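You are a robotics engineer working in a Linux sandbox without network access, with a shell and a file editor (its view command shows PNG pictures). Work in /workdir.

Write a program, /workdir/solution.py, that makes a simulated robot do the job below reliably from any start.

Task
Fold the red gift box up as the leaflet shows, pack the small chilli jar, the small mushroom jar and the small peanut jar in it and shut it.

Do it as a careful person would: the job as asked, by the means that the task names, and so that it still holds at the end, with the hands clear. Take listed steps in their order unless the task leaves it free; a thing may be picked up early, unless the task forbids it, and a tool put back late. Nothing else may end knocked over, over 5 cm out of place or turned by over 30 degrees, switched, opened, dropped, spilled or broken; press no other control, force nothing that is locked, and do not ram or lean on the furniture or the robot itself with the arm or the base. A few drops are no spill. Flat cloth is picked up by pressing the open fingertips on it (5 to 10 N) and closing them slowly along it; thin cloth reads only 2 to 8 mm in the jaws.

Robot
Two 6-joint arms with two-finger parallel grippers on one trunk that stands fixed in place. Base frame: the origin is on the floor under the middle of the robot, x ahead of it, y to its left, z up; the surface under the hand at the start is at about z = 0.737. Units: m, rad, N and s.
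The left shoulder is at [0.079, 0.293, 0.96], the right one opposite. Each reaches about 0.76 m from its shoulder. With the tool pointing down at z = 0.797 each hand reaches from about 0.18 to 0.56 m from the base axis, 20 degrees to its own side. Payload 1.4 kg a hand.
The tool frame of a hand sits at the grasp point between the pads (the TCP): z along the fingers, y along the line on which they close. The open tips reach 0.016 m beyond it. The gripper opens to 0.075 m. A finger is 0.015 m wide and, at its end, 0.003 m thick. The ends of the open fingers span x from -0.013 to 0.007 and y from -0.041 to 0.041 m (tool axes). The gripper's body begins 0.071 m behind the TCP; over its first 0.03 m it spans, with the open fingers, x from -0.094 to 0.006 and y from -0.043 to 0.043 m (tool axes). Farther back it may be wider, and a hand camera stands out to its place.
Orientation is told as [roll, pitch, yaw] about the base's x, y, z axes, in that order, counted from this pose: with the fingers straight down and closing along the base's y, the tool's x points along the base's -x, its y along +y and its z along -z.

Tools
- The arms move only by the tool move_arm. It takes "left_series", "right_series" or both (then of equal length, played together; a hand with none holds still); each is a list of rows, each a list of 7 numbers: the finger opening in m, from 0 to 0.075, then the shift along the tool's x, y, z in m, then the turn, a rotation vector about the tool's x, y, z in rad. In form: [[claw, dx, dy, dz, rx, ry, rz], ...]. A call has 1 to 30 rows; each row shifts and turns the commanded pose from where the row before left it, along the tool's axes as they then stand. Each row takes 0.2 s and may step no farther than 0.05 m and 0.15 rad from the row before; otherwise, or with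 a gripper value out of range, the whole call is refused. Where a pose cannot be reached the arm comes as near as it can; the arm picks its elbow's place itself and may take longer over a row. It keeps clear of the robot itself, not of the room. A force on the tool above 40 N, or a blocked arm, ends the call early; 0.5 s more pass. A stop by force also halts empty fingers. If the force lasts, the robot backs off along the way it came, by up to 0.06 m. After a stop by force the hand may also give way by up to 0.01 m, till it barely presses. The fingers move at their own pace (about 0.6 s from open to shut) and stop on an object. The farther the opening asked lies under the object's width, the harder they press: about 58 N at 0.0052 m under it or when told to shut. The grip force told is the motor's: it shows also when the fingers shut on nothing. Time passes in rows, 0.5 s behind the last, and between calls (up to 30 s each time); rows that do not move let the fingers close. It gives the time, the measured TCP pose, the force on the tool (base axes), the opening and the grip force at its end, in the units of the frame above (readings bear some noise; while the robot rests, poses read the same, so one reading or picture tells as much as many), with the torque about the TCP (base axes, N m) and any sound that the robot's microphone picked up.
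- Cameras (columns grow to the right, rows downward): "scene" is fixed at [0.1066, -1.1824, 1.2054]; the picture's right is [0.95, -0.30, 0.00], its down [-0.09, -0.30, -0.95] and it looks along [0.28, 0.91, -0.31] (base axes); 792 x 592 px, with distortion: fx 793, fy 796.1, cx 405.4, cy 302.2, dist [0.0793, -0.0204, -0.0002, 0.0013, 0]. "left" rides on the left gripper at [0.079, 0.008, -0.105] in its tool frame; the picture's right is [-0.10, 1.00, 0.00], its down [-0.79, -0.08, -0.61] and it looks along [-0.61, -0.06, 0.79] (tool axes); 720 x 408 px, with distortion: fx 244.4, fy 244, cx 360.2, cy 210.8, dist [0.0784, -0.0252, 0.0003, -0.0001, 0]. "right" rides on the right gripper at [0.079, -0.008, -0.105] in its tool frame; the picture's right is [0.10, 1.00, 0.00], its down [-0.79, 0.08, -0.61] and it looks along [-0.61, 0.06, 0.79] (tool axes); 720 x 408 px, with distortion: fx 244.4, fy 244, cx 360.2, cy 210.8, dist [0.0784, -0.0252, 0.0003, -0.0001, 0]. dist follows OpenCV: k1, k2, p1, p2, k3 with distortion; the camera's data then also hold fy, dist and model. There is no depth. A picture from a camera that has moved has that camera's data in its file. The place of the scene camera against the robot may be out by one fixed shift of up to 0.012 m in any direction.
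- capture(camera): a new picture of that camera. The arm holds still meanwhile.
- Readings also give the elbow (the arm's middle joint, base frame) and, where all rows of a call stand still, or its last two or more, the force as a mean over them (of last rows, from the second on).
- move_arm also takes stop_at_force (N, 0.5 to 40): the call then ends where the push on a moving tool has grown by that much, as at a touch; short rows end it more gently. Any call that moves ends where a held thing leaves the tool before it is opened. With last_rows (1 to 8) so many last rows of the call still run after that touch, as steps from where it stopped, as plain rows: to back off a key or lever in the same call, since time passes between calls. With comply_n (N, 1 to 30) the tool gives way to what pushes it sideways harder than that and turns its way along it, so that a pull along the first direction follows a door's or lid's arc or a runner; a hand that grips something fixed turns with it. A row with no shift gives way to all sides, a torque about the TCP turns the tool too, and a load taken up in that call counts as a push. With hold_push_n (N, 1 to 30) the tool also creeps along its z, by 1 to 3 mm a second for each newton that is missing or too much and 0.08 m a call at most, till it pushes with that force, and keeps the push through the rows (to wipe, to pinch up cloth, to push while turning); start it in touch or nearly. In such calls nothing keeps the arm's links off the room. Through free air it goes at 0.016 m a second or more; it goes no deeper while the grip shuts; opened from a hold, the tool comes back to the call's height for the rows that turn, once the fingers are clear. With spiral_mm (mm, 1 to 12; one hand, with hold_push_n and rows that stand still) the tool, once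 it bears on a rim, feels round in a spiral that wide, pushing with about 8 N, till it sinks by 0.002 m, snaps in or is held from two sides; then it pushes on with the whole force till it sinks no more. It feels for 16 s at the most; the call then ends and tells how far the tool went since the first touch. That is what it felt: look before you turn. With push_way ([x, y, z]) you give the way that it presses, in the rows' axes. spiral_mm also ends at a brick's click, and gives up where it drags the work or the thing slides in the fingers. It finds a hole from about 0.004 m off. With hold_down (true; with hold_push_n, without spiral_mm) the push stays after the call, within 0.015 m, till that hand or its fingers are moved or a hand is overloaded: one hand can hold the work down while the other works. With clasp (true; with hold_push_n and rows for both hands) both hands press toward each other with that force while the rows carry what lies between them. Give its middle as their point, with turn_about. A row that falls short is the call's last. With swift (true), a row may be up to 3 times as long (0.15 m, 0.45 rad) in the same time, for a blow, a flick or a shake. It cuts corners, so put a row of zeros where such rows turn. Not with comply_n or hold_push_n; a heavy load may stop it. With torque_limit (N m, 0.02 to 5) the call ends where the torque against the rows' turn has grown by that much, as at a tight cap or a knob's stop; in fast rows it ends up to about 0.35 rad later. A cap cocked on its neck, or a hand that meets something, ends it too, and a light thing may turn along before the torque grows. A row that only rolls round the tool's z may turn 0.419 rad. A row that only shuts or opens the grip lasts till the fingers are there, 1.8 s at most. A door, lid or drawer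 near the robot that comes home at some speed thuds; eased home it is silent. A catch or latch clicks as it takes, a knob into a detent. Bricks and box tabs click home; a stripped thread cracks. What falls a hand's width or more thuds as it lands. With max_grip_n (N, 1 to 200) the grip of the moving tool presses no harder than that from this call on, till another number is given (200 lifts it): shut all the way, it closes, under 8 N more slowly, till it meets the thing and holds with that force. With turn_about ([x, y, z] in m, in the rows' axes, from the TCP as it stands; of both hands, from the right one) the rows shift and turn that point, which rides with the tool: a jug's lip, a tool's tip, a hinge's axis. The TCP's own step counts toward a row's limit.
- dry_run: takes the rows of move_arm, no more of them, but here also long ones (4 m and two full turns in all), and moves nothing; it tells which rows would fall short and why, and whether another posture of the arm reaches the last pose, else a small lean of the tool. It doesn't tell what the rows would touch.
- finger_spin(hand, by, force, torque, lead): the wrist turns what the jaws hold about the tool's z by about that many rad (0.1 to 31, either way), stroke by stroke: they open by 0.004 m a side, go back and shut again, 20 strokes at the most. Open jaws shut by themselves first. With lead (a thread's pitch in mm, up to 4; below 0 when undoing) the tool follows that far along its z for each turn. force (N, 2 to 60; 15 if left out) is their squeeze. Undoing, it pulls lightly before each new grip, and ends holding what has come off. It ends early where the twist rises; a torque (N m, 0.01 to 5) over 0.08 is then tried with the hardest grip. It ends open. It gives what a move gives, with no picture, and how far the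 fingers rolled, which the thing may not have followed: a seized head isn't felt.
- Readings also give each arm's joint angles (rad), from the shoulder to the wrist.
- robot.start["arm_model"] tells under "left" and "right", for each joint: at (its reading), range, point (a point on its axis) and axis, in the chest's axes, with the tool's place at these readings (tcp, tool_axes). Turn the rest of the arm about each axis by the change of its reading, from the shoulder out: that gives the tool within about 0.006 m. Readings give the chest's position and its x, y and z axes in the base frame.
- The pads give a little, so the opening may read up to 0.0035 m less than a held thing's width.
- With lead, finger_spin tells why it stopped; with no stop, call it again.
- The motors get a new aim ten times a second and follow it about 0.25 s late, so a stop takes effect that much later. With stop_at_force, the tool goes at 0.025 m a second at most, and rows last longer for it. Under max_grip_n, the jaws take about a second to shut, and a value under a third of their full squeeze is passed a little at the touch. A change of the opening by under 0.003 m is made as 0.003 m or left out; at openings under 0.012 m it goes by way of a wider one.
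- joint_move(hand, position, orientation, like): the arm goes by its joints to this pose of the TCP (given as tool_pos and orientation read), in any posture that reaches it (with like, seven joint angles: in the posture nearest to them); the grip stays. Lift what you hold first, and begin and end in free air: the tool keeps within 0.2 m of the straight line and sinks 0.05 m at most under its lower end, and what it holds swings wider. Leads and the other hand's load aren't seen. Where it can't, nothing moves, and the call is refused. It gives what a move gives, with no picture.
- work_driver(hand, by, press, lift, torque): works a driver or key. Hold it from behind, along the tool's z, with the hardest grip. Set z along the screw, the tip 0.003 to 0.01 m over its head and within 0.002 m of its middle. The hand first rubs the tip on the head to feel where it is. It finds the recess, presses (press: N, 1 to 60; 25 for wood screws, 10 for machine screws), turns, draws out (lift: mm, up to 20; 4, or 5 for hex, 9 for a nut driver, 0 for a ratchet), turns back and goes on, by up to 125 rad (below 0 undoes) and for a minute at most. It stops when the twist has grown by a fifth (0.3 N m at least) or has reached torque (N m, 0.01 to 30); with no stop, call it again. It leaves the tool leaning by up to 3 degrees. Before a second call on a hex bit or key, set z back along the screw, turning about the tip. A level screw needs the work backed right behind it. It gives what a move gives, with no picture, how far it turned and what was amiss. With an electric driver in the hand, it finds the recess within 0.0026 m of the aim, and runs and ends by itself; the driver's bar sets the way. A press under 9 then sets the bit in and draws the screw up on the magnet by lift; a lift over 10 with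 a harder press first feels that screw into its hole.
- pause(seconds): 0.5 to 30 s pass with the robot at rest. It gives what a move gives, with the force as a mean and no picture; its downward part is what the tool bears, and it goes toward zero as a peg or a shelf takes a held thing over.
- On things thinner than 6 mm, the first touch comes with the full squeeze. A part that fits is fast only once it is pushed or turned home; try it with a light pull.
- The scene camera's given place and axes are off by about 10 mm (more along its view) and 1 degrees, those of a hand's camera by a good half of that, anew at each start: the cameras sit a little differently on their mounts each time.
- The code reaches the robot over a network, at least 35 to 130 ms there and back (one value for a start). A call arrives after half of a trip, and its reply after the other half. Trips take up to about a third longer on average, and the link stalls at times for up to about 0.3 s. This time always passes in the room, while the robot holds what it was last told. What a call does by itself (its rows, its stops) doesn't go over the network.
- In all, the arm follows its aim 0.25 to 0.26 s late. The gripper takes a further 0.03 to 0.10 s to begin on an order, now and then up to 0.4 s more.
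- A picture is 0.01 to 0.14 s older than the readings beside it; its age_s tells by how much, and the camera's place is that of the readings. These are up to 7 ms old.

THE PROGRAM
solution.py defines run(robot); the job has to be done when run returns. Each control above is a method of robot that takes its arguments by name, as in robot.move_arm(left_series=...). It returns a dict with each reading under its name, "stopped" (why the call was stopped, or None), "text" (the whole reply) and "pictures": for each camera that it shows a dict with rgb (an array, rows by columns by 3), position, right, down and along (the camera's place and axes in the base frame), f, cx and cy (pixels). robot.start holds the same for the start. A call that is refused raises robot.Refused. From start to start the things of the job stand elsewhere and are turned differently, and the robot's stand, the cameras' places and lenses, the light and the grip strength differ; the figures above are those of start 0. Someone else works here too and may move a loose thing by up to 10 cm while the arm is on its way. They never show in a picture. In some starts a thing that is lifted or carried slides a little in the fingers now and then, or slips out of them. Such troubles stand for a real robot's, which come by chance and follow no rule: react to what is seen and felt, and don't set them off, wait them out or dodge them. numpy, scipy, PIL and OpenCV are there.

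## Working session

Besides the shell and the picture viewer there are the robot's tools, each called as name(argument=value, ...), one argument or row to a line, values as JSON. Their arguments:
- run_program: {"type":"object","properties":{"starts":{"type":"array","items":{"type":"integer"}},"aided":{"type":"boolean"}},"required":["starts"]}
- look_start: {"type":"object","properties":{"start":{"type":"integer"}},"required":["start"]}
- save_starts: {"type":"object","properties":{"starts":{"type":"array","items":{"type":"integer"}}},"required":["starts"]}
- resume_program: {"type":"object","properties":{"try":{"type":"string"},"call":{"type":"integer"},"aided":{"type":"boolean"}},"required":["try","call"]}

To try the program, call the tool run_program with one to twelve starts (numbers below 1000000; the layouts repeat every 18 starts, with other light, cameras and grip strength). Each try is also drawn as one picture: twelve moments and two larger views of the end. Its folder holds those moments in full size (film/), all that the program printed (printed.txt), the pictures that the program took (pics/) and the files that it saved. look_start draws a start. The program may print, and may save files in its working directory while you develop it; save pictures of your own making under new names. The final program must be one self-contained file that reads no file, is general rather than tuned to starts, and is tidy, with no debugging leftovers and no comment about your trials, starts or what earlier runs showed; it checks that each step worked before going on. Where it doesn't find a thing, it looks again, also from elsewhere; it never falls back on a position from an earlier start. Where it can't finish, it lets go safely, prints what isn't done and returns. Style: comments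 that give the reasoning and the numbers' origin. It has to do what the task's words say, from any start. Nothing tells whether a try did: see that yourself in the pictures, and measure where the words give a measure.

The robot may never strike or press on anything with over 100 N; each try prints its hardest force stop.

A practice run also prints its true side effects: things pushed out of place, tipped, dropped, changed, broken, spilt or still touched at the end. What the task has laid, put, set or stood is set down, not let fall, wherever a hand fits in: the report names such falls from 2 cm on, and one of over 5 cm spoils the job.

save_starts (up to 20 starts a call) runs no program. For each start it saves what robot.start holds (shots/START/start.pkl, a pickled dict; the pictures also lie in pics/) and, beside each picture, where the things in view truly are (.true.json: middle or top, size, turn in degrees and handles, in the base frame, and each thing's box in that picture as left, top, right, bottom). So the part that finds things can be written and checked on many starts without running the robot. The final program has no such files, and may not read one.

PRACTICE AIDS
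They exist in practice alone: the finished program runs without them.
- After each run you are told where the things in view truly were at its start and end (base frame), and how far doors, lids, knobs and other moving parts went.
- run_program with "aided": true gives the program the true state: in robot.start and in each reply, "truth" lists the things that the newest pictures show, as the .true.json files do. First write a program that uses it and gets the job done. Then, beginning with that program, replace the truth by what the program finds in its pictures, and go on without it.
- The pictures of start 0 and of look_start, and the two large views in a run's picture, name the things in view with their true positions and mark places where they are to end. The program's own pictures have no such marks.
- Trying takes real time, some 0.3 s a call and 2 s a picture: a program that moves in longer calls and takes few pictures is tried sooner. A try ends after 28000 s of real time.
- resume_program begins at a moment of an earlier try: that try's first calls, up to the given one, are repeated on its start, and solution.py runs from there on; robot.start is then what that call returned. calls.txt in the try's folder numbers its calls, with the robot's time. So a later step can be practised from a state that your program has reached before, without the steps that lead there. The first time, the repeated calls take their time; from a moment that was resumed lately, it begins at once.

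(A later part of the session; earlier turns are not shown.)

```bash
cd /workdir && cat src/g_tray.py
```

```text
from f_jars import *
# ------------------------------------------------------------------------------------------
# Folding the tray. A crease that was bent to a degrees springs back to 0.57 (a - 14), so each
# panel is bent well past where it is to stay.
# ------------------------------------------------------------------------------------------


def sprung_back(degrees):
    return 0.57 * (degrees - 14)


class Folder(Packer):
    def pry(self, arm, name, spot, angle):
        """Bends a panel up from the table far enough that it keeps a gap for a finger.

        No finger gets under flat card. But a pad that is pressed against the cut edge, toward the
        crease, takes it along by friction, as long as it moves slowly."""
        box, panel, mirror = self.box, PANELS[name], arm.side > 0
        length = vec(*spot, 0) @ panel.way - panel.crease
        expected = swapped({name: sprung_back(min(angle, 50))}, mirror)

        def at(degrees, out=0, up=0, push=0, down=0):
            way = panel.way * cos(degrees) + Z * sin(degrees)
            lift = (Z * cos(degrees) - panel.way * sin(degrees)) * panel.moment / length + 1.5 * Z
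            return box.aim(foot + (length + out) * way + up * Z, hand(0, 9, -2.5), 60, finger(-1, 60),
                           lift * min(1, degrees / 12),
                           -push * way - down * Z if push or down else None, mirror, {name: degrees})

        def gapes():
            return swapped(box.angles, mirror)[name] > 0.6 * sprung_back(min(angle, 50))

        for push in (5, 6, 7.5):
            if gapes():
                return
            foot = vec(*spot, 0) - length * panel.way
            self.fly({arm: at(0, 7, 35)})
            self.move({arm: at(0, 6, 5)})
            self.settle(arm)
            self.move({arm: at(0, 5.5, 0, down=3)})
            self.note('down')
            arm.trim = np.zeros(6)
            self.move({arm: at(0, -2, push=push, down=3)}, wait=1)
            self.note('push')
            foot += box.own(arm.where()) * (1, -arm.side, 1) - vec(*spot, 0)
            for part in (np.arange(0, 8, 1.0), np.arange(8, 20, 2.0), np.linspace(20, angle, 6)):
                self.move({arm: [at(degrees, push=push) for degrees in part]}, step=3.5)
                self.note('pry %d' % part[-1])
            self.move({arm: [at(angle / 2, push=push / 2), replace(at(angle / 2, 12), load=np.zeros(3)),
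                             replace(at(angle / 2, 25, 40), load=np.zeros(3))]})
            self.rest(arm)
            self.track(expected, arm)
        if not gapes():
            raise Failed('a panel does not come up from the table')

    def lift_by_ear(self, end, stages):
        """The right hand pries up an ear, pinches it and swings its wall up by it through the
        `stages`, pairs of the wall's and the ear's angles. The table takes the reaction."""
        box, arm, way = self.box, self.right, 1 if end == 'back' else -1
        wall, ear = end + ' wall', f'right {end} ear'

        def at(*angles, back=0, grip=0):
            folds = dict(zip((wall, ear), angles))
            own, shift = box.folded(ear, folds)
            return box.aim(own @ vec(96 * way, -131, 1.5) + shift,
                           own @ hand(0, 90, 0, way * (20 - back / 4)), grip, TIP + back * Z, folds=folds)
        if box.angles[ear] < 15 and box.angles[wall] < 10:
            self.bear_on({self.left: box.aim((25 * way, 55, CARD), hand(0, -40, -90), 65)}, 30, 30)
            self.pry(arm, ear, (82 * way, -157.8), 60)
        now = box.angles[wall], max(box.angles[ear], 36)
        clear = at(now[0], now[1] + 3, back=50, grip=30)
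        self.fly({arm: clear.moved(30 * Z)})
        self.follow({arm: [clear, at(*now, back=34, grip=30), at(*now, back=1, grip=30)]})
        self.pinch(arm)
        if self.left.aim.press is not None:
            self.let_up(self.left)
        self.rest(self.left)
        for angles in stages:
            self.follow({arm: [at(max(angles[0], now[0]), angles[1])]})
            self.note('lift %d' % angles[0])
        self.settle(arm)
        self.note('lifted')
        return at

    def raise_back(self):
        arm = self.right
        self.slide(self.flat_x, (20, -135), 20)
        at = self.lift_by_ear('back', ((10, 45), (34, 50), (55, 52), (74, 52)))
        arm.trim = np.zeros(6)
        self.move({arm: at(30, 32)}, 12)
        self.move({arm: at(30, 32, grip=30)}, wait=2)
        self.move({arm: at(30, 32, back=60, grip=30)})
        self.rest()
        self.track({'back wall': 26, 'right back ear': 25})

    def flip_back(self):
        """Pushes the back wall over to its stop at 137 degrees, by the lid."""
        box, arm = self.box, self.right
        self.slide(370)
        self.bear_on({self.left: box.aim((0, 210, CARD), hand(0, -35, -90), OPEN)}, 28, 30)

        def at(wall, lean, radius, y=-75, gap=0):
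            load = 0 if gap else np.clip((wall - 40) / 50, 0, 1) * 200 / radius
            folds = {'back wall': wall, 'lid': load * (radius - 65) / 13}
            return against(box, 'lid', (61.5 + radius, y), folds,
                           hand(np.clip(52 - wall / 2, 0, 30), lean), gap=gap, load=load)
        now = box.angles['back wall']
        self.fly({arm: at(now, 69, 132, -180, 16)})
        self.follow({arm: [at(now, 69, 132, y, 16) for y in (-160, -110)]})
        for pose in ((now + 5, 74, 130), (max(62, now + 12), 74, 124), (85, 70, 118), (105, 65, 114),
                     (122, 60, 110), (137, 55, 105)):
            self.follow({arm: [at(*pose)]})
            self.note('back %d' % pose[0])
        self.settle(arm, within=2)
        self.note('set')
        arm.trim = np.zeros(6)
        self.move({arm: [at(110, 60, 105, gap=1), at(80, 70, 105, gap=1), at(62, 72, 105, gap=12),
                         at(62, 72, 105, -180, 12)]}, 20)
        self.let_up(self.left, height=30)
        self.rest()
        self.track({'back wall': 65, 'right back ear': 8})

    def raise_front(self):
        """The right hand lifts the front wall by its ear; the left takes it over and bends it."""
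        self.slide(420, within=12)
        self.lift_by_ear('front', ((10, 45), (34, 48), (58, 48)))
        self.box.angles['right front ear'] = 48
        self.track({'front wall': 58}, self.left)
        self.flip_front()

    def flip_front(self):
        """Pinches the front wall, draws the box nearer by it and bends it to its stop."""
        box, arm = self.box, self.left

        def at(wall, back=0, grip=0):
            own, shift = box.folded('front wall', {'front wall': wall})
            return box.aim(own @ vec(-103, -88, 1.5) + shift, own @ hand(0, 90, 180, -36), grip,
                           TIP + back * Z, mirror=True, folds={'front wall': wall})
        now = max(box.angles['front wall'], 55)
        self.hop({arm: at(now, 70, 40)})
        self.follow({arm: [at(now, 35, 40), at(now, 0, 40)]})
        self.pinch(arm)
        if self.right.grip == 0:
            self.move({self.right: replace(self.right.aim, grip=30)}, wait=2)
            self.move({self.right: self.right.aim.backed(38, folds={})})
            self.note('alone')
            self.rest(self.right)
        box.origin[:2], box.yaw = (360, 0), 0.0
        for wall in (80, 100, 120, 137):
            self.follow({arm: [at(wall)]})
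            self.note('front %d' % wall)
        self.settle(arm)
        self.note('set')
        arm.trim = np.zeros(6)
        self.follow({arm: [at(105), at(70)]})
        self.settle(arm)
        self.move({arm: at(70, 0, 30)}, wait=2)
        self.move({arm: [at(70, 70, 30), at(70, 70, 30).moved(30 * Z)]})
        self.rest()
        self.track({'front wall': 70, 'right front ear': 8})

    def fold_ears(self, arm):
        """Sweeps one side's ears round till they lie flat on their walls."""
        box, mirror = self.box, arm.side > 0
        hold = box.aim((0, 165, CARD), hand(0, -35, -90), OPEN, mirror=mirror)
        self.hop({self.other(arm): hold.backed(30)})
        self.bear_on({self.other(arm): hold}, 28, 30)

        def at(end, ear, gap=0, out=44):
            # The wall yields to the finger: inward at first, outward at last.
            give = 0 if gap > 5 else np.interp(ear, (90, 150), (8, -6))
            folds = {f'right {end} ear': ear, end + ' wall': box.angles[end + ' wall'] + give}
            poses = (((60, 60, 51, 48), (22, 22, 78, 95), (0, -33, -42, -45)) if end == 'back' else
                     ((51, 51, 51, 45), (90, 90, 90, 90), (0, 0, 0, 10)))
            axes = hand(0, *(np.interp(ear, (0, 90, 125, 175), values) for values in poses))
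            return against(box, f'right {end} ear', (87 if end == 'back' else -87, -99.8 - out), folds,
                           axes, gap=gap, load=0 if gap else 1.4, mirror=mirror)
        for end in ('front', 'back'):
            now = box.angles[f'{arm.name} {end} ear']
            if now > EAR_IN:
                continue
            self.hop({arm: at(end, now, 22, 72)}, 100)
            self.move({arm: at(end, now, 22)})
            for ear in (30, 60, 90, 120, 150, 176):
                if ear > now:
                    self.follow({arm: [at(end, ear)]}, 3)
                    self.note('ear %d' % ear)
            arm.trim = np.zeros(6)
            self.move({arm: [at(end, 150, 1), at(end, 120, 1), at(end, 95, 3), at(end, 78, 15)]}, 20)
        self.move({arm: arm.aim.backed(60)})
        self.let_up(self.other(arm), height=40)
        self.rest()
        self.track({f'{arm.name} {end} ear': 89 for end in ('front', 'back')})

    def draw_back(self):
        """The right hand pinches the back ear and stands the back wall up by it."""
        box, arm = self.box, self.right

        def at(wall, back=0, grip=0):
            folds = {'back wall': wall, 'right back ear': 90}
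            own, shift = box.folded('right back ear', folds)
            return box.aim(own @ vec(100, -130, 1.5) + shift, hand(wall - 40), grip, TIP + back * Z,
                           folds=folds)
        now = box.angles['back wall']
        self.hop({arm: at(now, 45, 35)})
        self.follow({arm: [at(now, 20, 35), at(now, 0, 35)]})
        self.settle(arm)
        self.pinch(arm)
        self.follow({arm: [at((now + 85) / 2), at(85)]})
        self.settle(arm)
        self.note('drawn')
        self.track({'back wall': 85}, self.left)

    def draw_front(self):
        """The left hand's body drags the front wall up by its ear; its fingers then clamp both
        ears of that side, which holds both walls and, pressed down, the box."""
        box, arm = self.box, self.left

        def at(wall, up=0, press=None):
            folds = {'front wall': wall, 'right front ear': 90}
            own, shift = box.folded('right front ear', folds)
            return box.aim(own @ vec(-123.2, -120, 1.5) + shift + up * Z, hand(50), 30, PALM,
                           press=press, mirror=True, folds=folds)
        now = box.angles['front wall']
        self.hop({arm: at(now, 65)}, 150)
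        self.follow({arm: [at(now, 30), at(now, 6), at(now, -1)]})
        self.move({arm: [at(now, press=-force * Z) for force in (2, 4, 10)]})
        self.note('drawn')
        self.follow({arm: [at(wall, press=-10 * Z) for wall in (80, 97)]}, 1.5)
        self.note('drawn')
        # The wall stops at 92 degrees, where it would jam the inner wall; 88 is right.
        stop = replace(self.slack(arm), press=-6 * Z)
        self.move({arm: stop})
        self.note('eased')
        self.follow({arm: [stop.moved(-back * box.axes[:, 0]) for back in (3.5, 7)]}, 2.5)
        self.settle(arm, most=2.5, tries=2)
        self.note('backed')
        self.pinch(arm)
        self.move({self.right: replace(self.right.aim, grip=35)}, wait=2)
        self.move({arm: replace(self.slack(arm), press=-18 * Z),
                   self.right: self.right.aim.backed(55, folds={})})
        self.rest(self.right)
        self.track({'front wall': 88, 'back wall': 85}, self.right)

    def raise_side(self, arm):
        box, mirror = self.box, arm.side > 0
        self.pry(arm, 'right wall top', (-38, -242.5), 68)

        def at(outer, top, out, lean, grip=0):
            folds = {'right outer wall': outer, 'right wall top': top, 'right inner wall': 8}
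            return against(box, 'right inner wall', (5, -175.1 - out), folds,
                           about(X, lean) @ hand(outer * 0.4), grip, 1, 0, 1.3, mirror)
        low = box.aim((5, -250, 6), hand(0, 52), mirror=mirror)
        self.fly({arm: low.moved(50 * Z)})
        self.move({arm: low})
        for aim in (at(0, 0, 42, 52), at(15, 24, 44, 50), at(40, 25, 46, 42), at(65, 25, 46, 30, 50),
                    at(86, 27, 46, 22, 55)):
            self.follow({arm: [aim]}, 3)
            self.note('raise')

    def roll_side(self, arm):
        """One finger rolls the inner wall over the ears while the other backs the outer wall.
        Toward the end the hand leans inward, so that the inner finger rises as it closes and
        keeps the tabs from jamming on the floor."""
        box = self.box

        def at(top, inner, lean, load, out=50):
            folds = {'right outer wall': 90, 'right wall top': top, 'right inner wall': inner}
            own, shift = box.folded('right inner wall', folds)
            _, y, z = own @ vec(0, -175.1 - out, 0) + shift - (0, -104.8, 67)
            grip = min(y / cos(lean) if lean > 0 else y * cos(lean) + z * sin(lean), 58)
            return against(box, 'right inner wall', (5, -175.1 - out), folds, about(X, lean) @ hand(35),
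                           max(grip, 55 * (inner < 15)), 1, 0, load, arm.side > 0)
        for aim in (at(60, 10, 20, 2, 48), at(88, 12, 18, 2, 48), at(92, 35, 8, 1), at(94, 52, -6, 0),
                    at(94, 64, -14, 0)):
            self.follow({arm: [aim]}, 2)
            self.note('roll %.1f %.1f' % (aim.grip, arm.width))
        self.move({arm: [at(90, 73, -14, 1), at(85, 82, -14, 1), at(80, 90, -14, 1), at(76, 98, -13, 1),
                         at(74, 102, -11, 1), at(72, 106, -9, 0)]}, 4, wait=1)
        self.note('roll %.1f' % arm.width)

    def seat_side(self, arm):
        """A light grip keeps the tabs over their slots while the hand's body presses them home."""
        box, mirror = self.box, arm.side > 0
        arm.trim = np.zeros(6)
        self.move({arm: box.aim((-35, -99.8, 74), hand(43), 0, PALM, mirror=mirror)}, 4, wait=4,
                  max_grip_n=6)
        self.note('seat shut %.1f' % arm.width)
        for force in (12, 23):
            self.move({arm: box.aim((-35, -99.8, 65), hand(47), 0, PALM, press=-force * Z, mirror=mirror)},
                      wait=1)
            self.note('seat %.1f' % arm.width)
        self.move({arm: replace(arm.aim, press=-15 * Z)}, wait=1, max_grip_n=200)

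    def fold_side(self, arm):
        """Folds one side wall while the other hand holds; then this hand holds and that one rests."""
        box, other = self.box, self.other(arm)
        self.raise_side(arm)
        self.heard = ''
        self.roll_side(arm)
        self.seat_side(arm)
        if 'click' not in self.heard:
            raise Failed(f'the tabs of the {arm.name} wall did not click home')
        for part in ('outer wall', 'wall top', 'inner wall', 'front ear', 'back ear'):
            box.angles[f'{arm.name} {part}'] = 90.0
            box.locked.add(f'{arm.name} {part}')
        if f'{other.name} outer wall' in box.locked:
            self.seat_side(other)  # only now are the ears low enough for its last 1 mm
        self.unclamp(other)
        self.track({}, other)

    def unclamp(self, arm):
        self.move({arm: self.slack(arm)})
        self.move({arm: replace(arm.aim, grip=30)}, wait=2)
        self.move({arm: arm.aim.moved(vec(-35, 0, 70))})
        self.rest(arm)

    def right_side(self):
        self.draw_back()
        self.draw_front()
        self.fold_side(self.right)

    def left_side(self):
        self.fold_side(self.left)
        self.unclamp(self.left)
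        self.box.angles.update({'front wall': 89.0, 'back wall': 89.0})
        self.box.locked |= {'front wall', 'back wall'}
        self.track()


EAR_IN = 76
```

```bash
cd /workdir && cat src/e_steps.py src/f_jars.py
```

```text
from g_tray import *
# ------------------------------------------------------------------------------------------
# The lid, and the order of it all
# ------------------------------------------------------------------------------------------


class Job(Folder):
    def crease_wings(self):
        """Both hands pinch a wing each and bend it in, so that their pulls on the box cancel."""
        box = self.box

        def at(wing, back=0, grip=0):
            folds = {'right lid wing': wing}
            own, shift = box.folded('right lid wing', folds)
            axes = own @ hand(0, 90, 0, np.interp(wing, (0, 70), (26, 12)))
            return {arm: [box.aim(own @ vec(180, -120, 1.5) + shift, axes, grip, TIP + back * Z,
                                  mirror=arm.side > 0, folds=folds)] for arm in self.arms}
        self.fly(at(12, 55, 50))
        self.follow(at(8, 0, 50))
        self.pinch(*self.arms)
        for wing in (50, 98):
            self.follow(at(wing))
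        self.note('wing')
        self.move(at(48))
        self.move(at(48, 0, 20), wait=2)
        self.move(at(48, 45, 20))
        self.rest()
        self.track({'left lid wing': 48, 'right lid wing': 48, 'lid': 1})

    def clamp_front(self, arm):
        """Holds the box down by its front wall, from the side."""
        def at(back):
            return self.box.aim((-63, -40, 44), hand(0, 56, 90), 25, TIP + back * Z, mirror=arm.side > 0)
        self.fly({arm: at(130)})
        self.follow({arm: [at(50), at(0)]}, step=25)
        self.pinch(arm)
        arm.trim = np.zeros(6)
        self.move({arm: replace(arm.aim, press=-15 * Z)})
        self.track({}, self.other(arm))

    def release(self, arm):
        self.move({arm: self.slack(arm)})
        self.move({arm: replace(arm.aim, grip=25)}, wait=2)
        self.move({arm: arm.aim.backed(130)})
        self.rest()

    def squeeze_wing(self, arm):
        """Squeezes a wing flat against the lid: only then does it stay square enough to go in."""
        box = self.box
        self.clamp_front(self.other(arm))

        def at(wing, gap=0, out=36):
            axes = hand(0, np.interp(wing - gap, (30, 75), (66, 72)), 90 + box.angles['lid'])
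            return against(box, 'right lid wing', (194, -92.3 - out), {'right lid wing': wing}, axes,
                           out * sin(wing) + 20, 1, gap, 0 if gap else 2.8, arm.side > 0)
        self.fly({arm: at(48, 18, 68)}, True)
        self.follow({arm: [at(48, 10)]})
        for wing in (75, 105, 135):
            self.follow({arm: [at(wing)]}, 3)
            self.note('wing %d' % wing)
        self.move({arm: replace(at(175, 0.1, 30), grip=0, point=finger(-arm.side, 6))}, 8, wait=3)
        self.note('wing %.1f' % arm.width)
        flat = 3.5 < arm.width < 8  # two layers of card
        arm.trim = np.zeros(6)
        self.move({arm: at(135, 1)}, wait=1)
        self.move({arm: [at(110, 1), at(90, 5), at(85, 50)]}, 20)
        self.release(self.other(arm))
        if flat:
            box.locked.add(arm.name + ' lid wing')
        self.track({arm.name + ' lid wing': 91, 'lid': 1})

    def crease_flap(self):
        box, arm = self.box, self.right
        self.clamp_front(self.left)

        def at(flap, lid, back=0, grip=0, load=0):
            folds = {'flap': flap, 'lid': lid}
            own, shift = box.folded('flap', folds)
            return box.aim(own @ vec(282, -72, 1.5) + shift, own @ hand(0, 90, 0, 22), grip,
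                           TIP + back * Z, -load * box.folded('lid', folds)[0][:, 2], folds=folds)
        now = box.angles['flap'], box.angles['lid']
        self.fly({arm: at(*now, 70, 50)})
        self.follow({arm: [at(*now, 30, 50), at(*now, 0, 50)]})
        self.pinch(arm)
        # The lid is leaned back meanwhile, to where the wrist can follow.
        for flap, lid in ((35, -8), (70, -18), (101, -24)):
            self.follow({arm: [at(flap, lid, load=3)]})
        self.settle(arm, within=3)
        self.note('flap')
        arm.trim = np.zeros(6)
        self.move({arm: [at(80, -16, load=1.5), at(48, -4)]})
        self.move({arm: at(48, -4, 0, 25)}, wait=2)
        self.move({arm: at(48, -4, 100, 25)})
        self.release(self.left)
        self.track({'flap': 49, 'lid': -2})

    def tuck(self):
        """The flap clears the front wall only if it is bent beyond 104 degrees. One finger keeps it
        so, the other brings the lid down, and the left hand stands behind the box as a stop."""
        box, arm = self.box, self.right
        lid_now, flap_now = box.angles['lid'], box.angles['flap']

        def push(lid, flap, gap=0):
            folds = {'back wall': 91, 'lid': lid, 'flap': flap}
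            own, shift = box.folded('flap', folds)
            share = np.clip((flap - flap_now) / (14 + 0.75 * flap_now), 0, 1)
            return box.aim(own @ vec(284, 12, -gap) + shift,
                           hand(np.interp(lid, (0, 45, 70), (15, 0, 12)), 25, 90), 60, vec(7, 30, 16),
                           box.folded('lid', folds)[0] @ vec(-4.2, 0, 0.6) * share, folds=folds)
        self.fly({arm: push(lid_now, flap_now, 30).moved(-150 * Y)})
        self.follow({arm: [push(lid_now, flap_now, gap) for gap in (30, 4)]}, step=30)
        self.move({arm: [push(lid_now + (42 - lid_now) * share, max(80, flap_now + 15))
                         for share in (0.25, 0.6, 1)]}, 10)
        self.note('tuck')
        self.track({'lid': 45, 'flap': 80}, self.left)
        self.bear_on({self.left: box.aim((75, 17, 3), hand(0, -52))}, 14, 120)
        box.origin += box.axes[:, 0] * (box.own(self.left.where())[0] - 70)
        self.follow({arm: [push(47, 97), push(52, 111)]})
        self.settle(arm, within=2)
        self.note('tuck')
        for lid in (58, 64, 70):
            self.follow({arm: [push(lid, 111)]})
            self.note('tuck')
        # Upright and open, the hand has its front finger outside the wall and no lower than the lid.
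        rear = box.own(arm.where(vec(7, -33, 16)))
        arm.trim = np.zeros(6)
        self.move({arm: box.aim(rear - 4 * Z, hand(0, 25, 90), OPEN, vec(7, -40, 16), press=-7 * Z)}, 8)
        self.note('tuck')
        for force in (8, 16):
            self.move({arm: box.aim((*rear[:2], 67), hand(-2, 25, 90), OPEN, vec(7, -40, 16),
                                    press=-force * Z)}, 6)
            self.note('tuck')
        self.let_up(arm, self.left, height=110)
        self.rest()
        self.track({'lid': 90, 'flap': 90})

    def begin(self):
        self.seek_jars(self.survey(OVERVIEWS + HIGH_VIEWS))
        # The lid must be in reach, and should lie no farther out than the blank did, since the
        # leaflet stands there; nearer than 270 the cameras meet the robot's stand.
        self.flat_x = np.clip(self.box.world(OUTLINE)[:, 0].max() - 328, 272, 300)

    def square_up(self):
        self.rest()
        self.slide(self.flat_x, (20, -135))
        self.survey(LOW_VIEWS)

    def next_step(self):
        """The first of the leaflet's steps that is not done, going by what was last seen."""
        if not self.box or any(place is None for place in self.jars.values()):
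            return 'find the box and the jars', self.begin
        angles, locked = self.box.angles, self.box.locked
        folding = 'front wall' not in locked
        steps = [
            (folding and any(map(in_the_way, self.jars.values())), 'move the jars aside', self.clear_table),
            (len(self.rounds) < 2, 'lay the blank straight', self.square_up),
            (angles['back wall'] < 22, 'raise the back wall', self.raise_back),
            (angles['back wall'] < 55 and angles['front wall'] < 45, 'crease the back wall', self.flip_back),
            (angles['front wall'] < 45, 'fold the front wall', self.raise_front),
            *[(min(angles[f'{arm.name} {end} ear'] for end in ('front', 'back')) < EAR_IN,
               f'fold the {arm.name} ears in', partial(self.fold_ears, arm)) for arm in (self.right, self.left)],
            ('right outer wall' not in locked, 'fold the right wall', self.right_side),
            (folding, 'fold the left wall', self.left_side),
            (self.jars, 'pack the jars', self.pack),
            (min(angles['left lid wing'], angles['right lid wing']) < 30, 'bend the wings', self.crease_wings),
            *[(f'{arm.name} lid wing' not in locked, f'fold the {arm.name} wing in',
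               partial(self.squeeze_wing, arm)) for arm in self.arms],
            (angles['flap'] < 30 and angles['lid'] < 25, 'fold the flap', self.crease_flap),
            (angles['lid'] < 85, 'shut the lid', self.tuck),
        ]
        return next(((words, step) for due, words, step in steps if due), None)

    def recover(self):
        self.back_off()
        if self.box:
            self.track({name: self.box.angles[name] for name in self.worked - self.box.locked})
            if self.jars:
                self.seek_jars()
                self.rest()

    def work(self):
        tries = Counter()
        while due := self.next_step():
            words, step = due
            tries[words] += 1
            if tries[words] > (8 if 'jars' in words else 4):
                raise Failed('it failed again and again')
            try:
                step()
            except (Failed, self.robot.Refused) as trouble:
                print(f'Could not {words}: {trouble}. Trying again.')
                self.recover()
from e_bench import *
# ------------------------------------------------------------------------------------------
# The jars
# ------------------------------------------------------------------------------------------

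JAR_GRASP = vec(-3, 0, 0)  # the point of the tool that goes to the jar's axis, 27 mm up
# Places clear of the blank and of the hands that fold it, on the left or mirrored on the right.
PARKING = [(612, 275), (612, 188), (540, 335), (470, 405), (385, 405), (540, 420), (430, 480)]
LOW_PARTS = [(0, 42, 10), (0, -42, 10), (-20, 45, -5), (-20, -45, -5), CAMERA]  # of the open hand


def in_the_way(jar):
    """Whether the blank or a hand comes by there at less than a jar's height."""
    return any(jar[0] < x and abs(jar[1]) < y for x, y in ((500, 385), (600, 315), (900, 175)))


class Packer(Bench):
    def __init__(self, robot):
        super().__init__(robot)
        self.jars = dict.fromkeys(LID_COLOURS)  # the places of those that are not yet packed
        self.overview = []
        self.doubted = np.zeros(3)

    def seek_jars(self, views=()):
        """Finds the jars, if need be from more and more places."""
        table = self.box.origin[2]
        poses = OVERVIEWS + [((330, -420, 190), hand(10, yaw=-30)), ((420, -260, 190), hand(35, 25))]
        self.overview = list(views)
        while True:
            if len(self.overview) > 3:
                found = {name: find_jar(self.overview, name, table) for name in self.jars}
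                if all(place is not None for place in found.values()):
                    self.jars = found
                    return
            if not poses:
                raise Failed('a jar was not found')
            self.take_pose(poses.pop(0))
            self.overview += self.look()

    def jar_aim(self, arm, name, place, pitch):
        """How the hand can hold a jar that stands at `place`, or None."""
        way = place - arm.points[0]
        others = [jar for other, jar in self.jars.items() if other != name]
        for swing in (0, 20, -20, 40, -40, 60, -60, 80, -80):
            yaw = np.degrees(np.arctan2(way[1], way[0])) + swing
            aim = Aim(place + 27 * Z, hand(pitch, yaw=yaw), OPEN, JAR_GRASP)
            parts = np.vstack([aim.backed(distance).world(LOW_PARTS) for distance in (0, 25)])
            on_box = self.box.locked and inside(FLOOR, self.box.own(parts)[:, :2], 50).any()
            room = min([np.linalg.norm(parts - jar - 25 * Z, axis=1).min() for jar in others] + [99])
            if room > 42 and not on_box and arm.reaches(aim, aim.backed(60)):
                return aim
        return None

    def pick(self, arm, name, pitch):
        """Takes a jar; returns how far above its foot the hand holds it."""
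        place = self.jars[name]
        aim = self.jar_aim(arm, name, place, pitch)
        self.hop({arm: aim.backed(60)}, 90)
        # Someone may have moved it while the hand was on its way. If a new search finds it at the
        # same place, it was only hard to see from here.
        seen = find_jar(self.look(arm), name, place[2], place - 21, place + 22, 0.2)
        self.note('jar seen %s' % (seen if seen is None else seen - place))
        if (seen is None or np.linalg.norm(seen - place) > 12) and np.linalg.norm(place - self.doubted) > 5:
            self.doubted = place
            raise Failed(f'the {name} jar is no longer where it was')
        self.follow({arm: [aim.backed(35), aim]})
        self.settle(arm, within=2.5, tries=2)
        self.move({arm: replace(aim, grip=0)}, wait=3)
        self.note('jar %.1f' % arm.width)
        self.check_hold(arm)
        return arm.where()[2] - place[2]

    def check_hold(self, arm):
        if not 35 < arm.width < 52:
            raise Failed('the hand has no jar')

    def lifted(self, arm, aim, height):
        """Raised, and drawn in a little, since the arm reaches less far higher up."""
        return aim.moved(height * Z - 0.4 * height * unit((aim.at - arm.points[0]) * (1, 1, 0))
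                         * (np.linalg.norm((aim.at - arm.points[0])[:2]) > 420))

    def set_down(self, arm, goal):
        self.check_hold(arm)
        self.follow({arm: [goal.moved(35 * Z), goal.moved(8 * Z)]})
        self.move({arm: [goal, replace(goal, press=-3 * Z)]}, 4)
        self.note('jar down')
        self.check_hold(arm)
        goal = self.slack(arm)
        self.move({arm: goal})
        self.move({arm: replace(goal, grip=arm.width + 10)}, wait=2)

    def park(self, name):
        """Moves a jar to the nearest free place that is out of the way."""
        jar = self.jars[name]
        arm = self.left if jar[1] > -60 else self.right
        places = [vec(x, arm.side * y, jar[2]) for x, y in PARKING]
        places = [place for place in sorted(places, key=lambda place: np.linalg.norm(place - jar))
                  if all(np.linalg.norm(place - self.jars[other]) > 78 for other in self.jars if other != name)
                  and (np.linalg.norm(place - jar) < 80 or is_bare(self.overview, place))]
        for place, pitch in product(places, (30, 40, 50, 15)):
            goal = self.jar_aim(arm, name, place, pitch)
            if goal and self.jar_aim(arm, name, jar, pitch):
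                goal = goal.moved((self.pick(arm, name, pitch) - 27) * Z, grip=0)
                self.move({arm: self.lifted(arm, arm.aim, 62)})
                self.fly({arm: self.lifted(arm, goal, 62)}, True)
                self.set_down(arm, goal)
                self.move({arm: arm.aim.backed(70, grip=OPEN)})
                self.jars[name] = place
                return
        raise Failed(f'the {name} jar cannot be moved out of the way')

    def clear_table(self):
        self.park(min((name for name in self.jars if in_the_way(self.jars[name])),
                      key=lambda name: self.jars[name][0]))

    def pack(self):
        """Two jars go to the back corners and one to the front, 15 mm or more from one another,
        the walls, the wings and the flap. The hand leans so that it passes between the front
        wall and the upright lid."""
        box = self.box
        spot, pitch, side = [((-16, 0), 33, 1), ((22, 48), 45, 1), ((22, -48), 45, -1)][len(self.jars) - 1]
        name = max(self.jars, key=lambda name: side * self.jars[name][1])
        arm = self.left if self.jars[name][1] > -60 else self.right
        if not self.jar_aim(arm, name, self.jars[name], pitch):
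            self.park(name)
        goal = box.aim((*spot, CARD + self.pick(arm, name, pitch)), hand(pitch), 0, JAR_GRASP)
        up = self.lifted(arm, arm.aim, 62)
        # The way leads round the lid's wing, to a gate beside the box.
        gate = box.aim((-15, arm.side * 225, 112), hand(pitch), 0, JAR_GRASP)
        behind = [gate.moved(box.axes @ (110, arm.side * 25, -20))] * int(box.own(up.at)[0] > 110)
        self.move({arm: up})
        self.fly({arm: behind + [gate, goal.moved(80 * Z - 10 * X)]}, True)
        self.settle(arm, within=3, tries=2)
        self.set_down(arm, goal)
        del self.jars[name]
        self.move({arm: [arm.aim.moved(65 * Z - 10 * X), replace(gate, grip=OPEN)]})
        self.rest()
        self.track()
```

```bash
cd /workdir && cat src/d_see.py src/d_track.py
```

```text
from c_box import *
# ------------------------------------------------------------------------------------------
# Seeing the flat blank, and finding the arms' errors by it
# ------------------------------------------------------------------------------------------


class View:
    """A picture with the place that it was taken from."""

    def __init__(self, picture, arm=None):
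        self.rgb, self.arm = picture['rgb'], arm
        self.focal, self.middle = vec(picture['f'], picture['fy']), vec(picture['cx'], picture['cy'])
        self.distortion = picture['dist']
        self.q = arm.q if arm else None
        self.camera = self.camera_with(arm.errors) if arm else camera_of(picture)

    @cached_property
    def colours(self):
        """The picture as shares of the table's colour, which takes out the light's own."""
        rgb = cv2.GaussianBlur(self.rgb.astype(np.float32), (0, 0), 0.8)
        pale = (rgb.min(-1) > 0.55 * rgb.max(-1)) & (rgb[..., 1] > 0.6 * np.percentile(rgb[..., 1], 90))
        return rgb / (np.median(rgb[pale], 0) if pale.any() else 160)

    def mount_with(self, errors):
        return self.arm.mount[0] + errors[12:15], turn(errors[15:18]) @ self.arm.mount[1]

    def camera_with(self, errors):
        place, axes = self.arm.pose(self.q, errors)[:2]
        centre, view = self.mount_with(errors)
        return place + axes @ centre, axes @ view

    def project(self, points, camera=None):
        """The points' pixels, and which of them lie in the picture."""
        centre, axes = camera or self.camera
        own = (points - centre) @ axes
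        x, y = (own[..., i] / np.maximum(own[..., 2], 1.0) for i in (0, 1))
        k1, k2, p1, p2, k3 = self.distortion
        square = np.minimum(x * x + y * y, 2.8)  # farther out the lens model folds back
        gain = 1 + square * (k1 + square * (k2 + square * k3))
        pixels = np.stack([x * gain + 2 * p1 * x * y + p2 * (square + 2 * x * x),
                           y * gain + 2 * p2 * x * y + p1 * (square + 2 * y * y)], -1)
        pixels = pixels * self.focal + self.middle
        within = np.all((pixels > 4) & (pixels < np.array(self.rgb.shape[1::-1]) - 5), -1)
        return pixels, within & (own[..., 2] > 20) & (square < 2.8)


def sample(image, pixels):
    return map_coordinates(image, [pixels[..., 1], pixels[..., 0]], order=1, mode='nearest')


def redness(rgb):
    """Above 0.4 on the card under any light, below 0.2 on the table and the fingers."""
    rgb = cv2.GaussianBlur(rgb.astype(np.float32), (0, 0), 0.8)
    return (rgb[..., 0] - rgb[..., 1]) / (rgb[..., 0] + 15)


def search_blank(view, table):
    """The rough place of the flat blank: its shape is slid and turned over the picture as seen
    from above. Dark pixels are the robot's, and count neither for nor against."""
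    cell, reach = 8.0, 42
    xs, ys = np.arange(-250, 950, cell), np.arange(-700, 700, cell)
    ground = np.stack(np.broadcast_arrays(xs[None], ys[:, None], table + CARD), -1)
    pixels, within = view.project(ground)
    red = sample(redness(view.rgb), pixels) > 0.35
    bright = sample(view.rgb[..., 1], pixels) > 90
    votes = (within * (1.0 * red - (bright & ~red))).astype(np.float32)
    best = (-np.inf,)
    for yaw in range(-60, 61, 4):
        shape = np.zeros((2 * reach + 1,) * 2, np.float32)
        for corners in [FLOOR] + [panel.corners for panel in PANELS.values()]:
            cells = corners @ about(Z, yaw)[:2, :2].T / cell + reach
            cv2.fillPoly(shape, [np.round(cells).astype(np.int32)], 1.0)
        shape = 2 * shape - cv2.dilate(shape, np.ones((5, 5)))
        _, score, _, (i, j) = cv2.minMaxLoc(cv2.matchTemplate(votes, shape, cv2.TM_CCORR))
        best = max(best, (score, xs[i + reach], ys[j + reach], yaw))
    return Box(best[1], best[2], table, best[3])


def sight_blank(view, box):
    """Fits the blank's outline to the picture's edges, beginning where `box` lies.

    Returns the camera's place and axes in the box's frame with the weights that say how well
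    they are known, or None if the outline does not fit."""
    centre, axes = box.own(view.camera[0]), box.axes.T @ view.camera[1]
    rgb = cv2.GaussianBlur(view.rgb.astype(np.float32), (0, 0), 0.8)
    red, green = rgb[..., 0] - rgb[..., 1], rgb[..., 1]
    along = np.cross(OUTLINE_NORMALS, Z)
    for reach in (24, 16, 10, 6, 4, 3, 3):  # pixels to either side of the outline
        pixels, found = view.project(OUTLINE, (centre, axes))
        normals = unit(view.project(OUTLINE + along, (centre, axes))[0] - pixels)[:, ::-1] * (1, -1)
        offsets = np.arange(-reach - 5, reach + 5.1, 0.5)
        lines = pixels[:, None] + normals[:, None] * offsets[:, None]
        reds, greens = sample(red, lines), sample(green, lines)
        # An edge of the blank is a drop in red with the bright table beyond it.
        drop = ((reds[:, 8:-12] - reds[:, 12:-8]) * (greens[:, 20:] > 80)
                * (reds[:, 20:] < 0.45 * reds[:, :-20]))
        peak, index = drop[:, 1:-1].argmax(1) + 1, np.arange(len(drop))
        a, b, c = (drop[index, peak + k] for k in (-1, 0, 1))
        found &= b > 25
        fine = np.clip(0.25 * (a - c) / np.minimum(a - 2 * b + c, -1e-6), -0.5, 0.5)
        edges = pixels + normals * (offsets[peak + 10] + fine)[:, None]

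        def misses(change):
            camera = centre + change[:3], turn(change[3:]) @ axes
            return ((edges - view.project(OUTLINE, camera)[0]) * normals).sum(1) * found

        for width in (reach, reach / 5, reach / 5, reach / 5):
            miss = misses(np.zeros(6))
            jacobian = np.stack([(miss - misses(d)) / 1e-4 for d in np.eye(6) * 1e-4], 1)
            weighted = jacobian.T / (1 + (miss / width) ** 2)
            known = weighted @ jacobian + np.diag([20.0 ** -2] * 3 + [0.1 ** -2] * 3)
            change = np.linalg.solve(known, weighted @ miss)
            centre, axes = centre + change[:3], turn(change[3:]) @ axes
    good = found & (np.abs(miss) < 1.0)
    if good.sum() < 70 or good.sum() < 0.8 * found.sum():
        return None
    # The joints' play adds 0.5 mm and 1.5 mrad to what the picture leaves open.
    spread = np.linalg.inv(known) + np.diag([0.5] * 3 + [0.0015] * 3) ** 2
    return centre, axes, np.linalg.cholesky(np.linalg.inv(spread)).T


def fingertip_pixels(views):
    """The ends of the open fingers: they stay dark in the red channel while all else changes."""
    (left, top), zoom = np.round(views[0].middle - (110, 60)).astype(int), 4
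    patch = np.percentile([view.rgb[top:top + 90, left:left + 220, 0] for view in views], 75, 0)
    patch = cv2.resize(patch.astype(np.float32), None, fx=zoom, fy=zoom,
                       interpolation=cv2.INTER_CUBIC)
    tips = []
    for first in (0, 110 * zoom):
        half = patch[:, first:first + 110 * zoom]
        dark = half < np.percentile(half, [3, 60]).mean()
        _, labels, stats, _ = cv2.connectedComponentsWithStats(dark.astype(np.uint8))
        rows, columns = np.nonzero(labels == 1 + stats[1:, cv2.CC_STAT_AREA].argmax())
        end = rows < rows.min() + 10
        tips.append((vec(columns[end].mean() + first, rows[end].mean()) + 0.5) / zoom - 0.5)
    return np.array(tips) + (left, top)


# The points of the open fingers that fingertip_pixels marks, in the tool frame.
FINGERTIPS = np.array([(5.7, -39.1, 13.6), (5.7, 39.1, 13.6)])


def calibrate(arms, rounds):
    """Finds the arms' errors, the table's height and the blank's place in each round of
    sightings. A round is a list of (view, sighting), taken while the blank lay still.

    Returns the blank of the last round and that round's worst misfit, in standard deviations."""
    tips = {}
    for arm in arms:
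        views = [view for sights in rounds for view, _ in sights if view.arm is arm]
        tips[arm] = views[0], fingertip_pixels(views)
    count = len(ERROR_SIZES)
    guess = [arm.errors / ERROR_SIZES for arm in arms] + [[TABLE_GUESS]]
    for (view, (centre, axes, _)), *_ in rounds:
        frame = view.camera[1] @ axes.T
        guess.append([*(view.camera[0] - frame @ centre)[:2],
                      np.degrees(np.arctan2(frame[1, 0], frame[0, 0]))])

    def unpack(values):
        errors = dict(zip(arms, values[:2 * count].reshape(2, count) * ERROR_SIZES))
        places = values[2 * count + 1:].reshape(-1, 3)
        return errors, [Box(x, y, values[2 * count], yaw) for x, y, yaw in places]

    def misfits(values):
        errors, boxes = unpack(values)
        parts = [values[:2 * count]]
        for arm, (view, pixels) in tips.items():
            off = view.project(FINGERTIPS, view.mount_with(errors[arm]))[0] - pixels
            parts.append(off.ravel() / 0.3)
        for box, sights in zip(boxes, rounds):
            for view, (centre, axes, weights) in sights:
                place, frame = view.camera_with(errors[view.arm])
                parts.append(weights @ np.r_[centre - box.own(place),
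                                             turn_vector(axes @ frame.T @ box.axes)])
        return np.concatenate(parts)

    fit = least_squares(misfits, np.concatenate(guess), max_nfev=5)
    errors, boxes = unpack(fit.x)
    for arm in arms:
        arm.errors = errors[arm]
    return boxes[-1], np.abs(fit.fun[-6 * len(rounds[-1]):]).max()
from d_see import *
# ------------------------------------------------------------------------------------------
# Seeing the half-folded box: its model is drawn into the pictures and changed till it fits
# ------------------------------------------------------------------------------------------

SHAPES = [FLOOR] + [panel.corners for panel in PANELS.values()]
SHEETS = [np.c_[shape, np.full(len(shape), CARD / 2)] for shape in SHAPES]
STARTS = np.cumsum([0] + [len(shape) for shape in SHAPES])
EDGE, FIRM, FLAT, THIN = 4, 3, 0.2, 0.03


def solid(box):
    """The corners of the floor and of all panels in the room, and each one's normal."""
    frames = box.frames().values()
    corners = np.vstack([sheet @ axes.T + shift for sheet, (axes, shift) in zip(SHEETS, frames)])
    return box.world(corners), np.array([axes[:, 2] for axes, _ in frames]) @ box.axes.T


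class Evidence:
    """What a picture says about where card and its edges are."""

    def __init__(self, view):
        self.view = view
        lens = np.array([[view.focal[0], 0, view.middle[0]], [0, view.focal[1], view.middle[1]], Z])
        red, green, blue = cv2.split(cv2.undistort(view.colours, lens, np.array(view.distortion)))
        rich = (red - np.minimum(green, blue)) / (red + 0.08)  # also on the lid's yellow print
        # 1 on card, -1 on the table, 0 on the robot, which is dark and may hide either.
        card = np.clip((rich - 0.42) / 0.12, -1, 1)
        self.card = card * np.clip(red / 0.1 - np.where(card > 0, 1, 3.5), 0, 1).astype(np.float32)
        slopes = np.hypot(*[[cv2.filter2D(image, -1, kernel, anchor=(1, 1))
                             for kernel in (np.outer((1, 2, 1), (-1, 1)) / 4, np.outer((-1, 1), (1, 2, 1)) / 4)]
                            for image in (np.log(red + 0.15), rich)])
        size = np.hypot(*slopes)
        # An edge counts in full from 3 % a pixel on; one that the picture lacks counts against.
        sharp = slopes * size / (cv2.dilate(size, np.ones((5, 5))) ** 2 + THIN ** 2)
        self.edges = (sharp - FLAT) * cv2.dilate(np.maximum(self.card, 0), np.ones((5, 5)))

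    def draw(self, corners, normals, labels):
        centre, axes = self.view.camera
        levels = (corners[STARTS[:-1]] * normals).sum(1)
        facing = np.sign(normals @ centre - levels)
        own = (corners + np.repeat(normals * facing[:, None], np.diff(STARTS), 0) * CARD / 2 - centre) @ axes
        pixels = own[:, :2] / np.maximum(own[:, 2:], 10) * self.view.focal + self.view.middle
        pixels = np.round(pixels * 16).astype(np.int32)
        # A panel can hide another only if it stands out before that one's plane, and that one
        # reaches behind its own.
        heights = (corners @ normals.T - levels) * facing
        hides = ((np.maximum.reduceat(heights, STARTS[:-1]) > 1)
                 & (np.minimum.reduceat(heights, STARTS[:-1]) < -1).T)
        image, left = np.zeros(self.card.shape, np.uint8), np.ones(len(SHAPES))
        for _ in SHAPES:
            i = np.argmin(hides @ left - 99 * left)
            left[i] = 0
            cv2.fillPoly(image, [pixels[STARTS[i]:STARTS[i + 1]]], labels[i], shift=4)
        return image

    def support(self, image):
        """In pixels: the drawing is to lie on card, and its lines on edges."""
        x, y, wide, high = cv2.boundingRect(image)
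        part = slice(max(y - 1, 0), y + high + 2), slice(max(x - 1, 0), x + wide + 2)
        image, card, across, down = (layer[part] for layer in (image, self.card, *self.edges))

        def total(values, where):
            return cv2.mean(values, where.view(np.uint8))[0] * np.count_nonzero(where)
        lines = total(across[:, 1:], image[:, 1:] != image[:, :-1]) + total(down[1:], image[1:] != image[:-1])
        return total(card, image > 0) + EDGE * lines

    def rim_votes(self, image):
        """For the pixels 3 or 4 inside and outside the drawing's outline: 1 if right, -1 if wrong."""
        core, inner, outer, halo = (change(image, np.ones((size, size))) > 0 for change, size in (
            (cv2.erode, 9), (cv2.erode, 5), (cv2.dilate, 5), (cv2.dilate, 9)))
        return np.r_[self.card[inner & ~core], -self.card[halo & ~outer]]


class Fit:
    """Moves a box and bends its creases till it fits the pictures. The creases in `loose` are
    tried at all angles, those that are folded near theirs."""

    def __init__(self, views, box, loose):
        self.pictures, self.box = [Evidence(view) for view in views], box
        self.names = [name for name in PANELS if (name in loose or box.angles[name]) and name not in box.locked]
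        labels = {None: 1}  # panels that lie in one plane are drawn as one
        for name, panel in PANELS.items():
            labels[name] = len(labels) + 1 if name in self.names or name in box.locked else labels[panel.parent]
        self.labels = list(labels.values())
        self.expected = np.r_[box.origin[:2], box.yaw, [box.angles[name] for name in self.names]]
        self.loose = [3 + i for i, name in enumerate(self.names) if name in loose]
        self.firmness = np.r_[0, 0, 0, [15 if name in loose else 50 * FIRM for name in self.names]]

    def shape(self, values):
        self.box.origin[:2], self.box.yaw = values[:2], values[2]
        self.box.angles.update(zip(self.names, values[3:]))
        return solid(self.box)

    def drawings(self, values):
        shape = self.shape(values)
        return [(picture, picture.draw(*shape, self.labels)) for picture in self.pictures]

    def rated(self, values):
        # What the pictures leave open stays as it was expected.
        support = sum(picture.support(image) for picture, image in self.drawings(values))
        return support - self.firmness @ np.log1p((values - self.expected) ** 2 / 50), list(values)

    def moves(self, values):
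        """Changes worth a pixel each: of one value alone, and with the later ones making up for it."""
        def pixels(values):
            corners = self.shape(values)[0]
            return np.ravel([picture.view.project(corners)[0] for picture in self.pictures])
        alone = np.eye(len(values))
        slopes = np.array([pixels(values + change) for change in alone]) - pixels(values)
        moves = np.vstack([alone, np.linalg.cholesky(np.linalg.inv(slopes @ slopes.T + alone)).T])
        return moves / np.maximum(np.abs(moves @ slopes).max(1, keepdims=True), 0.4)

    def climb(self, best, sizes, count=None):
        """Takes the first `count` moves, in steps of these sizes, for as long as the fit gains."""
        moves = self.moves(best[1])[:count]
        for size in sizes:
            before = -np.inf
            while best[0] > before + 10:
                before = best[0]
                for move in moves * size:
                    best = max(best, self.rated(best[1] + move), self.rated(best[1] - move))
        return best

    def sweep(self, best):
        for i in self.loose:
            best = max(best, *(self.rated(np.r_[best[1][:i], angle, best[1][i + 1:]]) for angle in range(-8, 97, 4)))
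        return self.climb(best, (6, 3, 1.5))

    def run(self, wide=False):
        """With `wide` the box is sought all round. Returns the share of its outline that is wrong."""
        starts = [self.rated(self.expected)]
        if wide:
            places = product(range(-125, 126, 25), range(-125, 126, 25), range(-36, 37, 12))
            starts += sorted(self.rated(self.expected + np.r_[place, [0] * len(self.names)]) for place in places)[-3:]
        best = max([self.climb(starts[0], (3, 1.5))] + [self.sweep(self.climb(start, (12, 4), 3)) for start in starts])
        best = self.climb(self.sweep(best), (1, 0.5))
        votes = np.concatenate([picture.rim_votes(image) for picture, image in self.drawings(best[1])])
        return ((votes < -0.5).sum() + 20) / ((np.abs(votes) > 0.5).sum() + 20)


# ------------------------------------------------------------------------------------------
# Seeing the jars
# ------------------------------------------------------------------------------------------

JAR_RADIUS, JAR_HEIGHT = 23.0, 39.0
LID_COLOURS = {  # of the colours that View has set off against the table's
    'chilli': lambda r, g, b: (r - g > 0.4 * r) & (r > 0.4),
    'mushroom': lambda r, g, b: g - r > 0.04 * g + 0.01,
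    'peanut': lambda r, g, b: (g - b > 0.25 * g + 0.03) & (g > 0.68 * r) & (r > 0.6),
}


def ground(low, high, z, cell):
    xs, ys = np.arange(low[0], high[0], cell), np.arange(low[1], high[1], cell)
    return np.stack(np.broadcast_arrays(xs[:, None], ys[None], z), -1)


# Half rings round a jar: radius, height, 1 if on the camera's side, and what the lid's colour
# counts there. The lamps' glare can whiten the top of the lid, but not its skirt.
JAR_RINGS = [(20, 32, 1, 0.7), (19, 39, -1, 0.3), (27, 18, 1, -0.6), (27, 39, -1, -0.6)]


def find_jar(views, name, table, low=(120, -760), high=(860, 620), least=0.48):
    """The middle of the foot of the jar whose lid fits best in all pictures, or None. A jar
    scores 0.6 to 0.9, a corner of the red blank up to 0.4."""
    cell = 3.0
    offsets = ground((-33, -33), (34, 34), 0, cell)[..., :2]
    low, high, total, weights = np.subtract(low, 33), np.add(high, 33), 0, 0
    for view in views:
        score, seen = 0, 1
        for radius, height, side, worth in JAR_RINGS:
            points = ground(low, high, table + height, cell)
            pixels, within = view.project(points)
            colours = cv2.remap(view.colours, pixels.astype(np.float32), None, cv2.INTER_LINEAR)
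            lid = LID_COLOURS[name](*cv2.split(colours)) & within
            masks = np.dstack([lid, lid | within & (colours.max(-1) > 0.35)]).astype(np.float32)
            ring = np.clip(1.6 - np.abs(np.linalg.norm(offsets, axis=-1) - radius) / 2.5, 0, 1)
            kernels = np.dstack([unit(offsets), np.ones(ring.shape)]) * (ring / ring.sum())[..., None]
            toward = side * unit((view.camera[0] - points) * (1, 1, 0)) + Z
            means = sum(cv2.filter2D(masks, -1, kernels[..., i]) * toward[..., i, None] for i in range(3))
            score, seen = score + worth * means[..., 0], seen * means[..., 1]
        weight = seen * (300 / np.linalg.norm(points - view.camera[0], axis=-1)) ** 2
        total, weights = total + weight * score, weights + weight
    score, points = (total / (weights + 0.1))[11:-11, 11:-11], points[11:-11, 11:-11]
    find_jar.score = score
    if score.max() < least:
        return None
    top = points[np.unravel_index(score.argmax(), score.shape)]
    share = np.maximum(score - score.max() + 0.1, 0) * (np.linalg.norm(points - top, axis=-1) < 20)
    return vec(*(points * share[..., None]).sum((0, 1))[:2] / share.sum(), table)


def is_bare(views, place):
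    """Whether some picture shows nothing but plain table for 40 mm round a place."""
    points = ground(place - 40, place + 41, place[2], 4.0)
    for view in views:
        pixels, within = view.project(points)
        colours = cv2.remap(view.colours, pixels.astype(np.float32), None, cv2.INTER_LINEAR)
        steps = [np.abs(np.diff(np.log(colours.mean(-1) + 0.01), axis=i)).max() for i in (0, 1)]
        if within.all() and colours.min() > 0.5 and np.ptp(colours, axis=-1).max() < 0.2 and max(steps) < 0.08:
            return True
    return False
```

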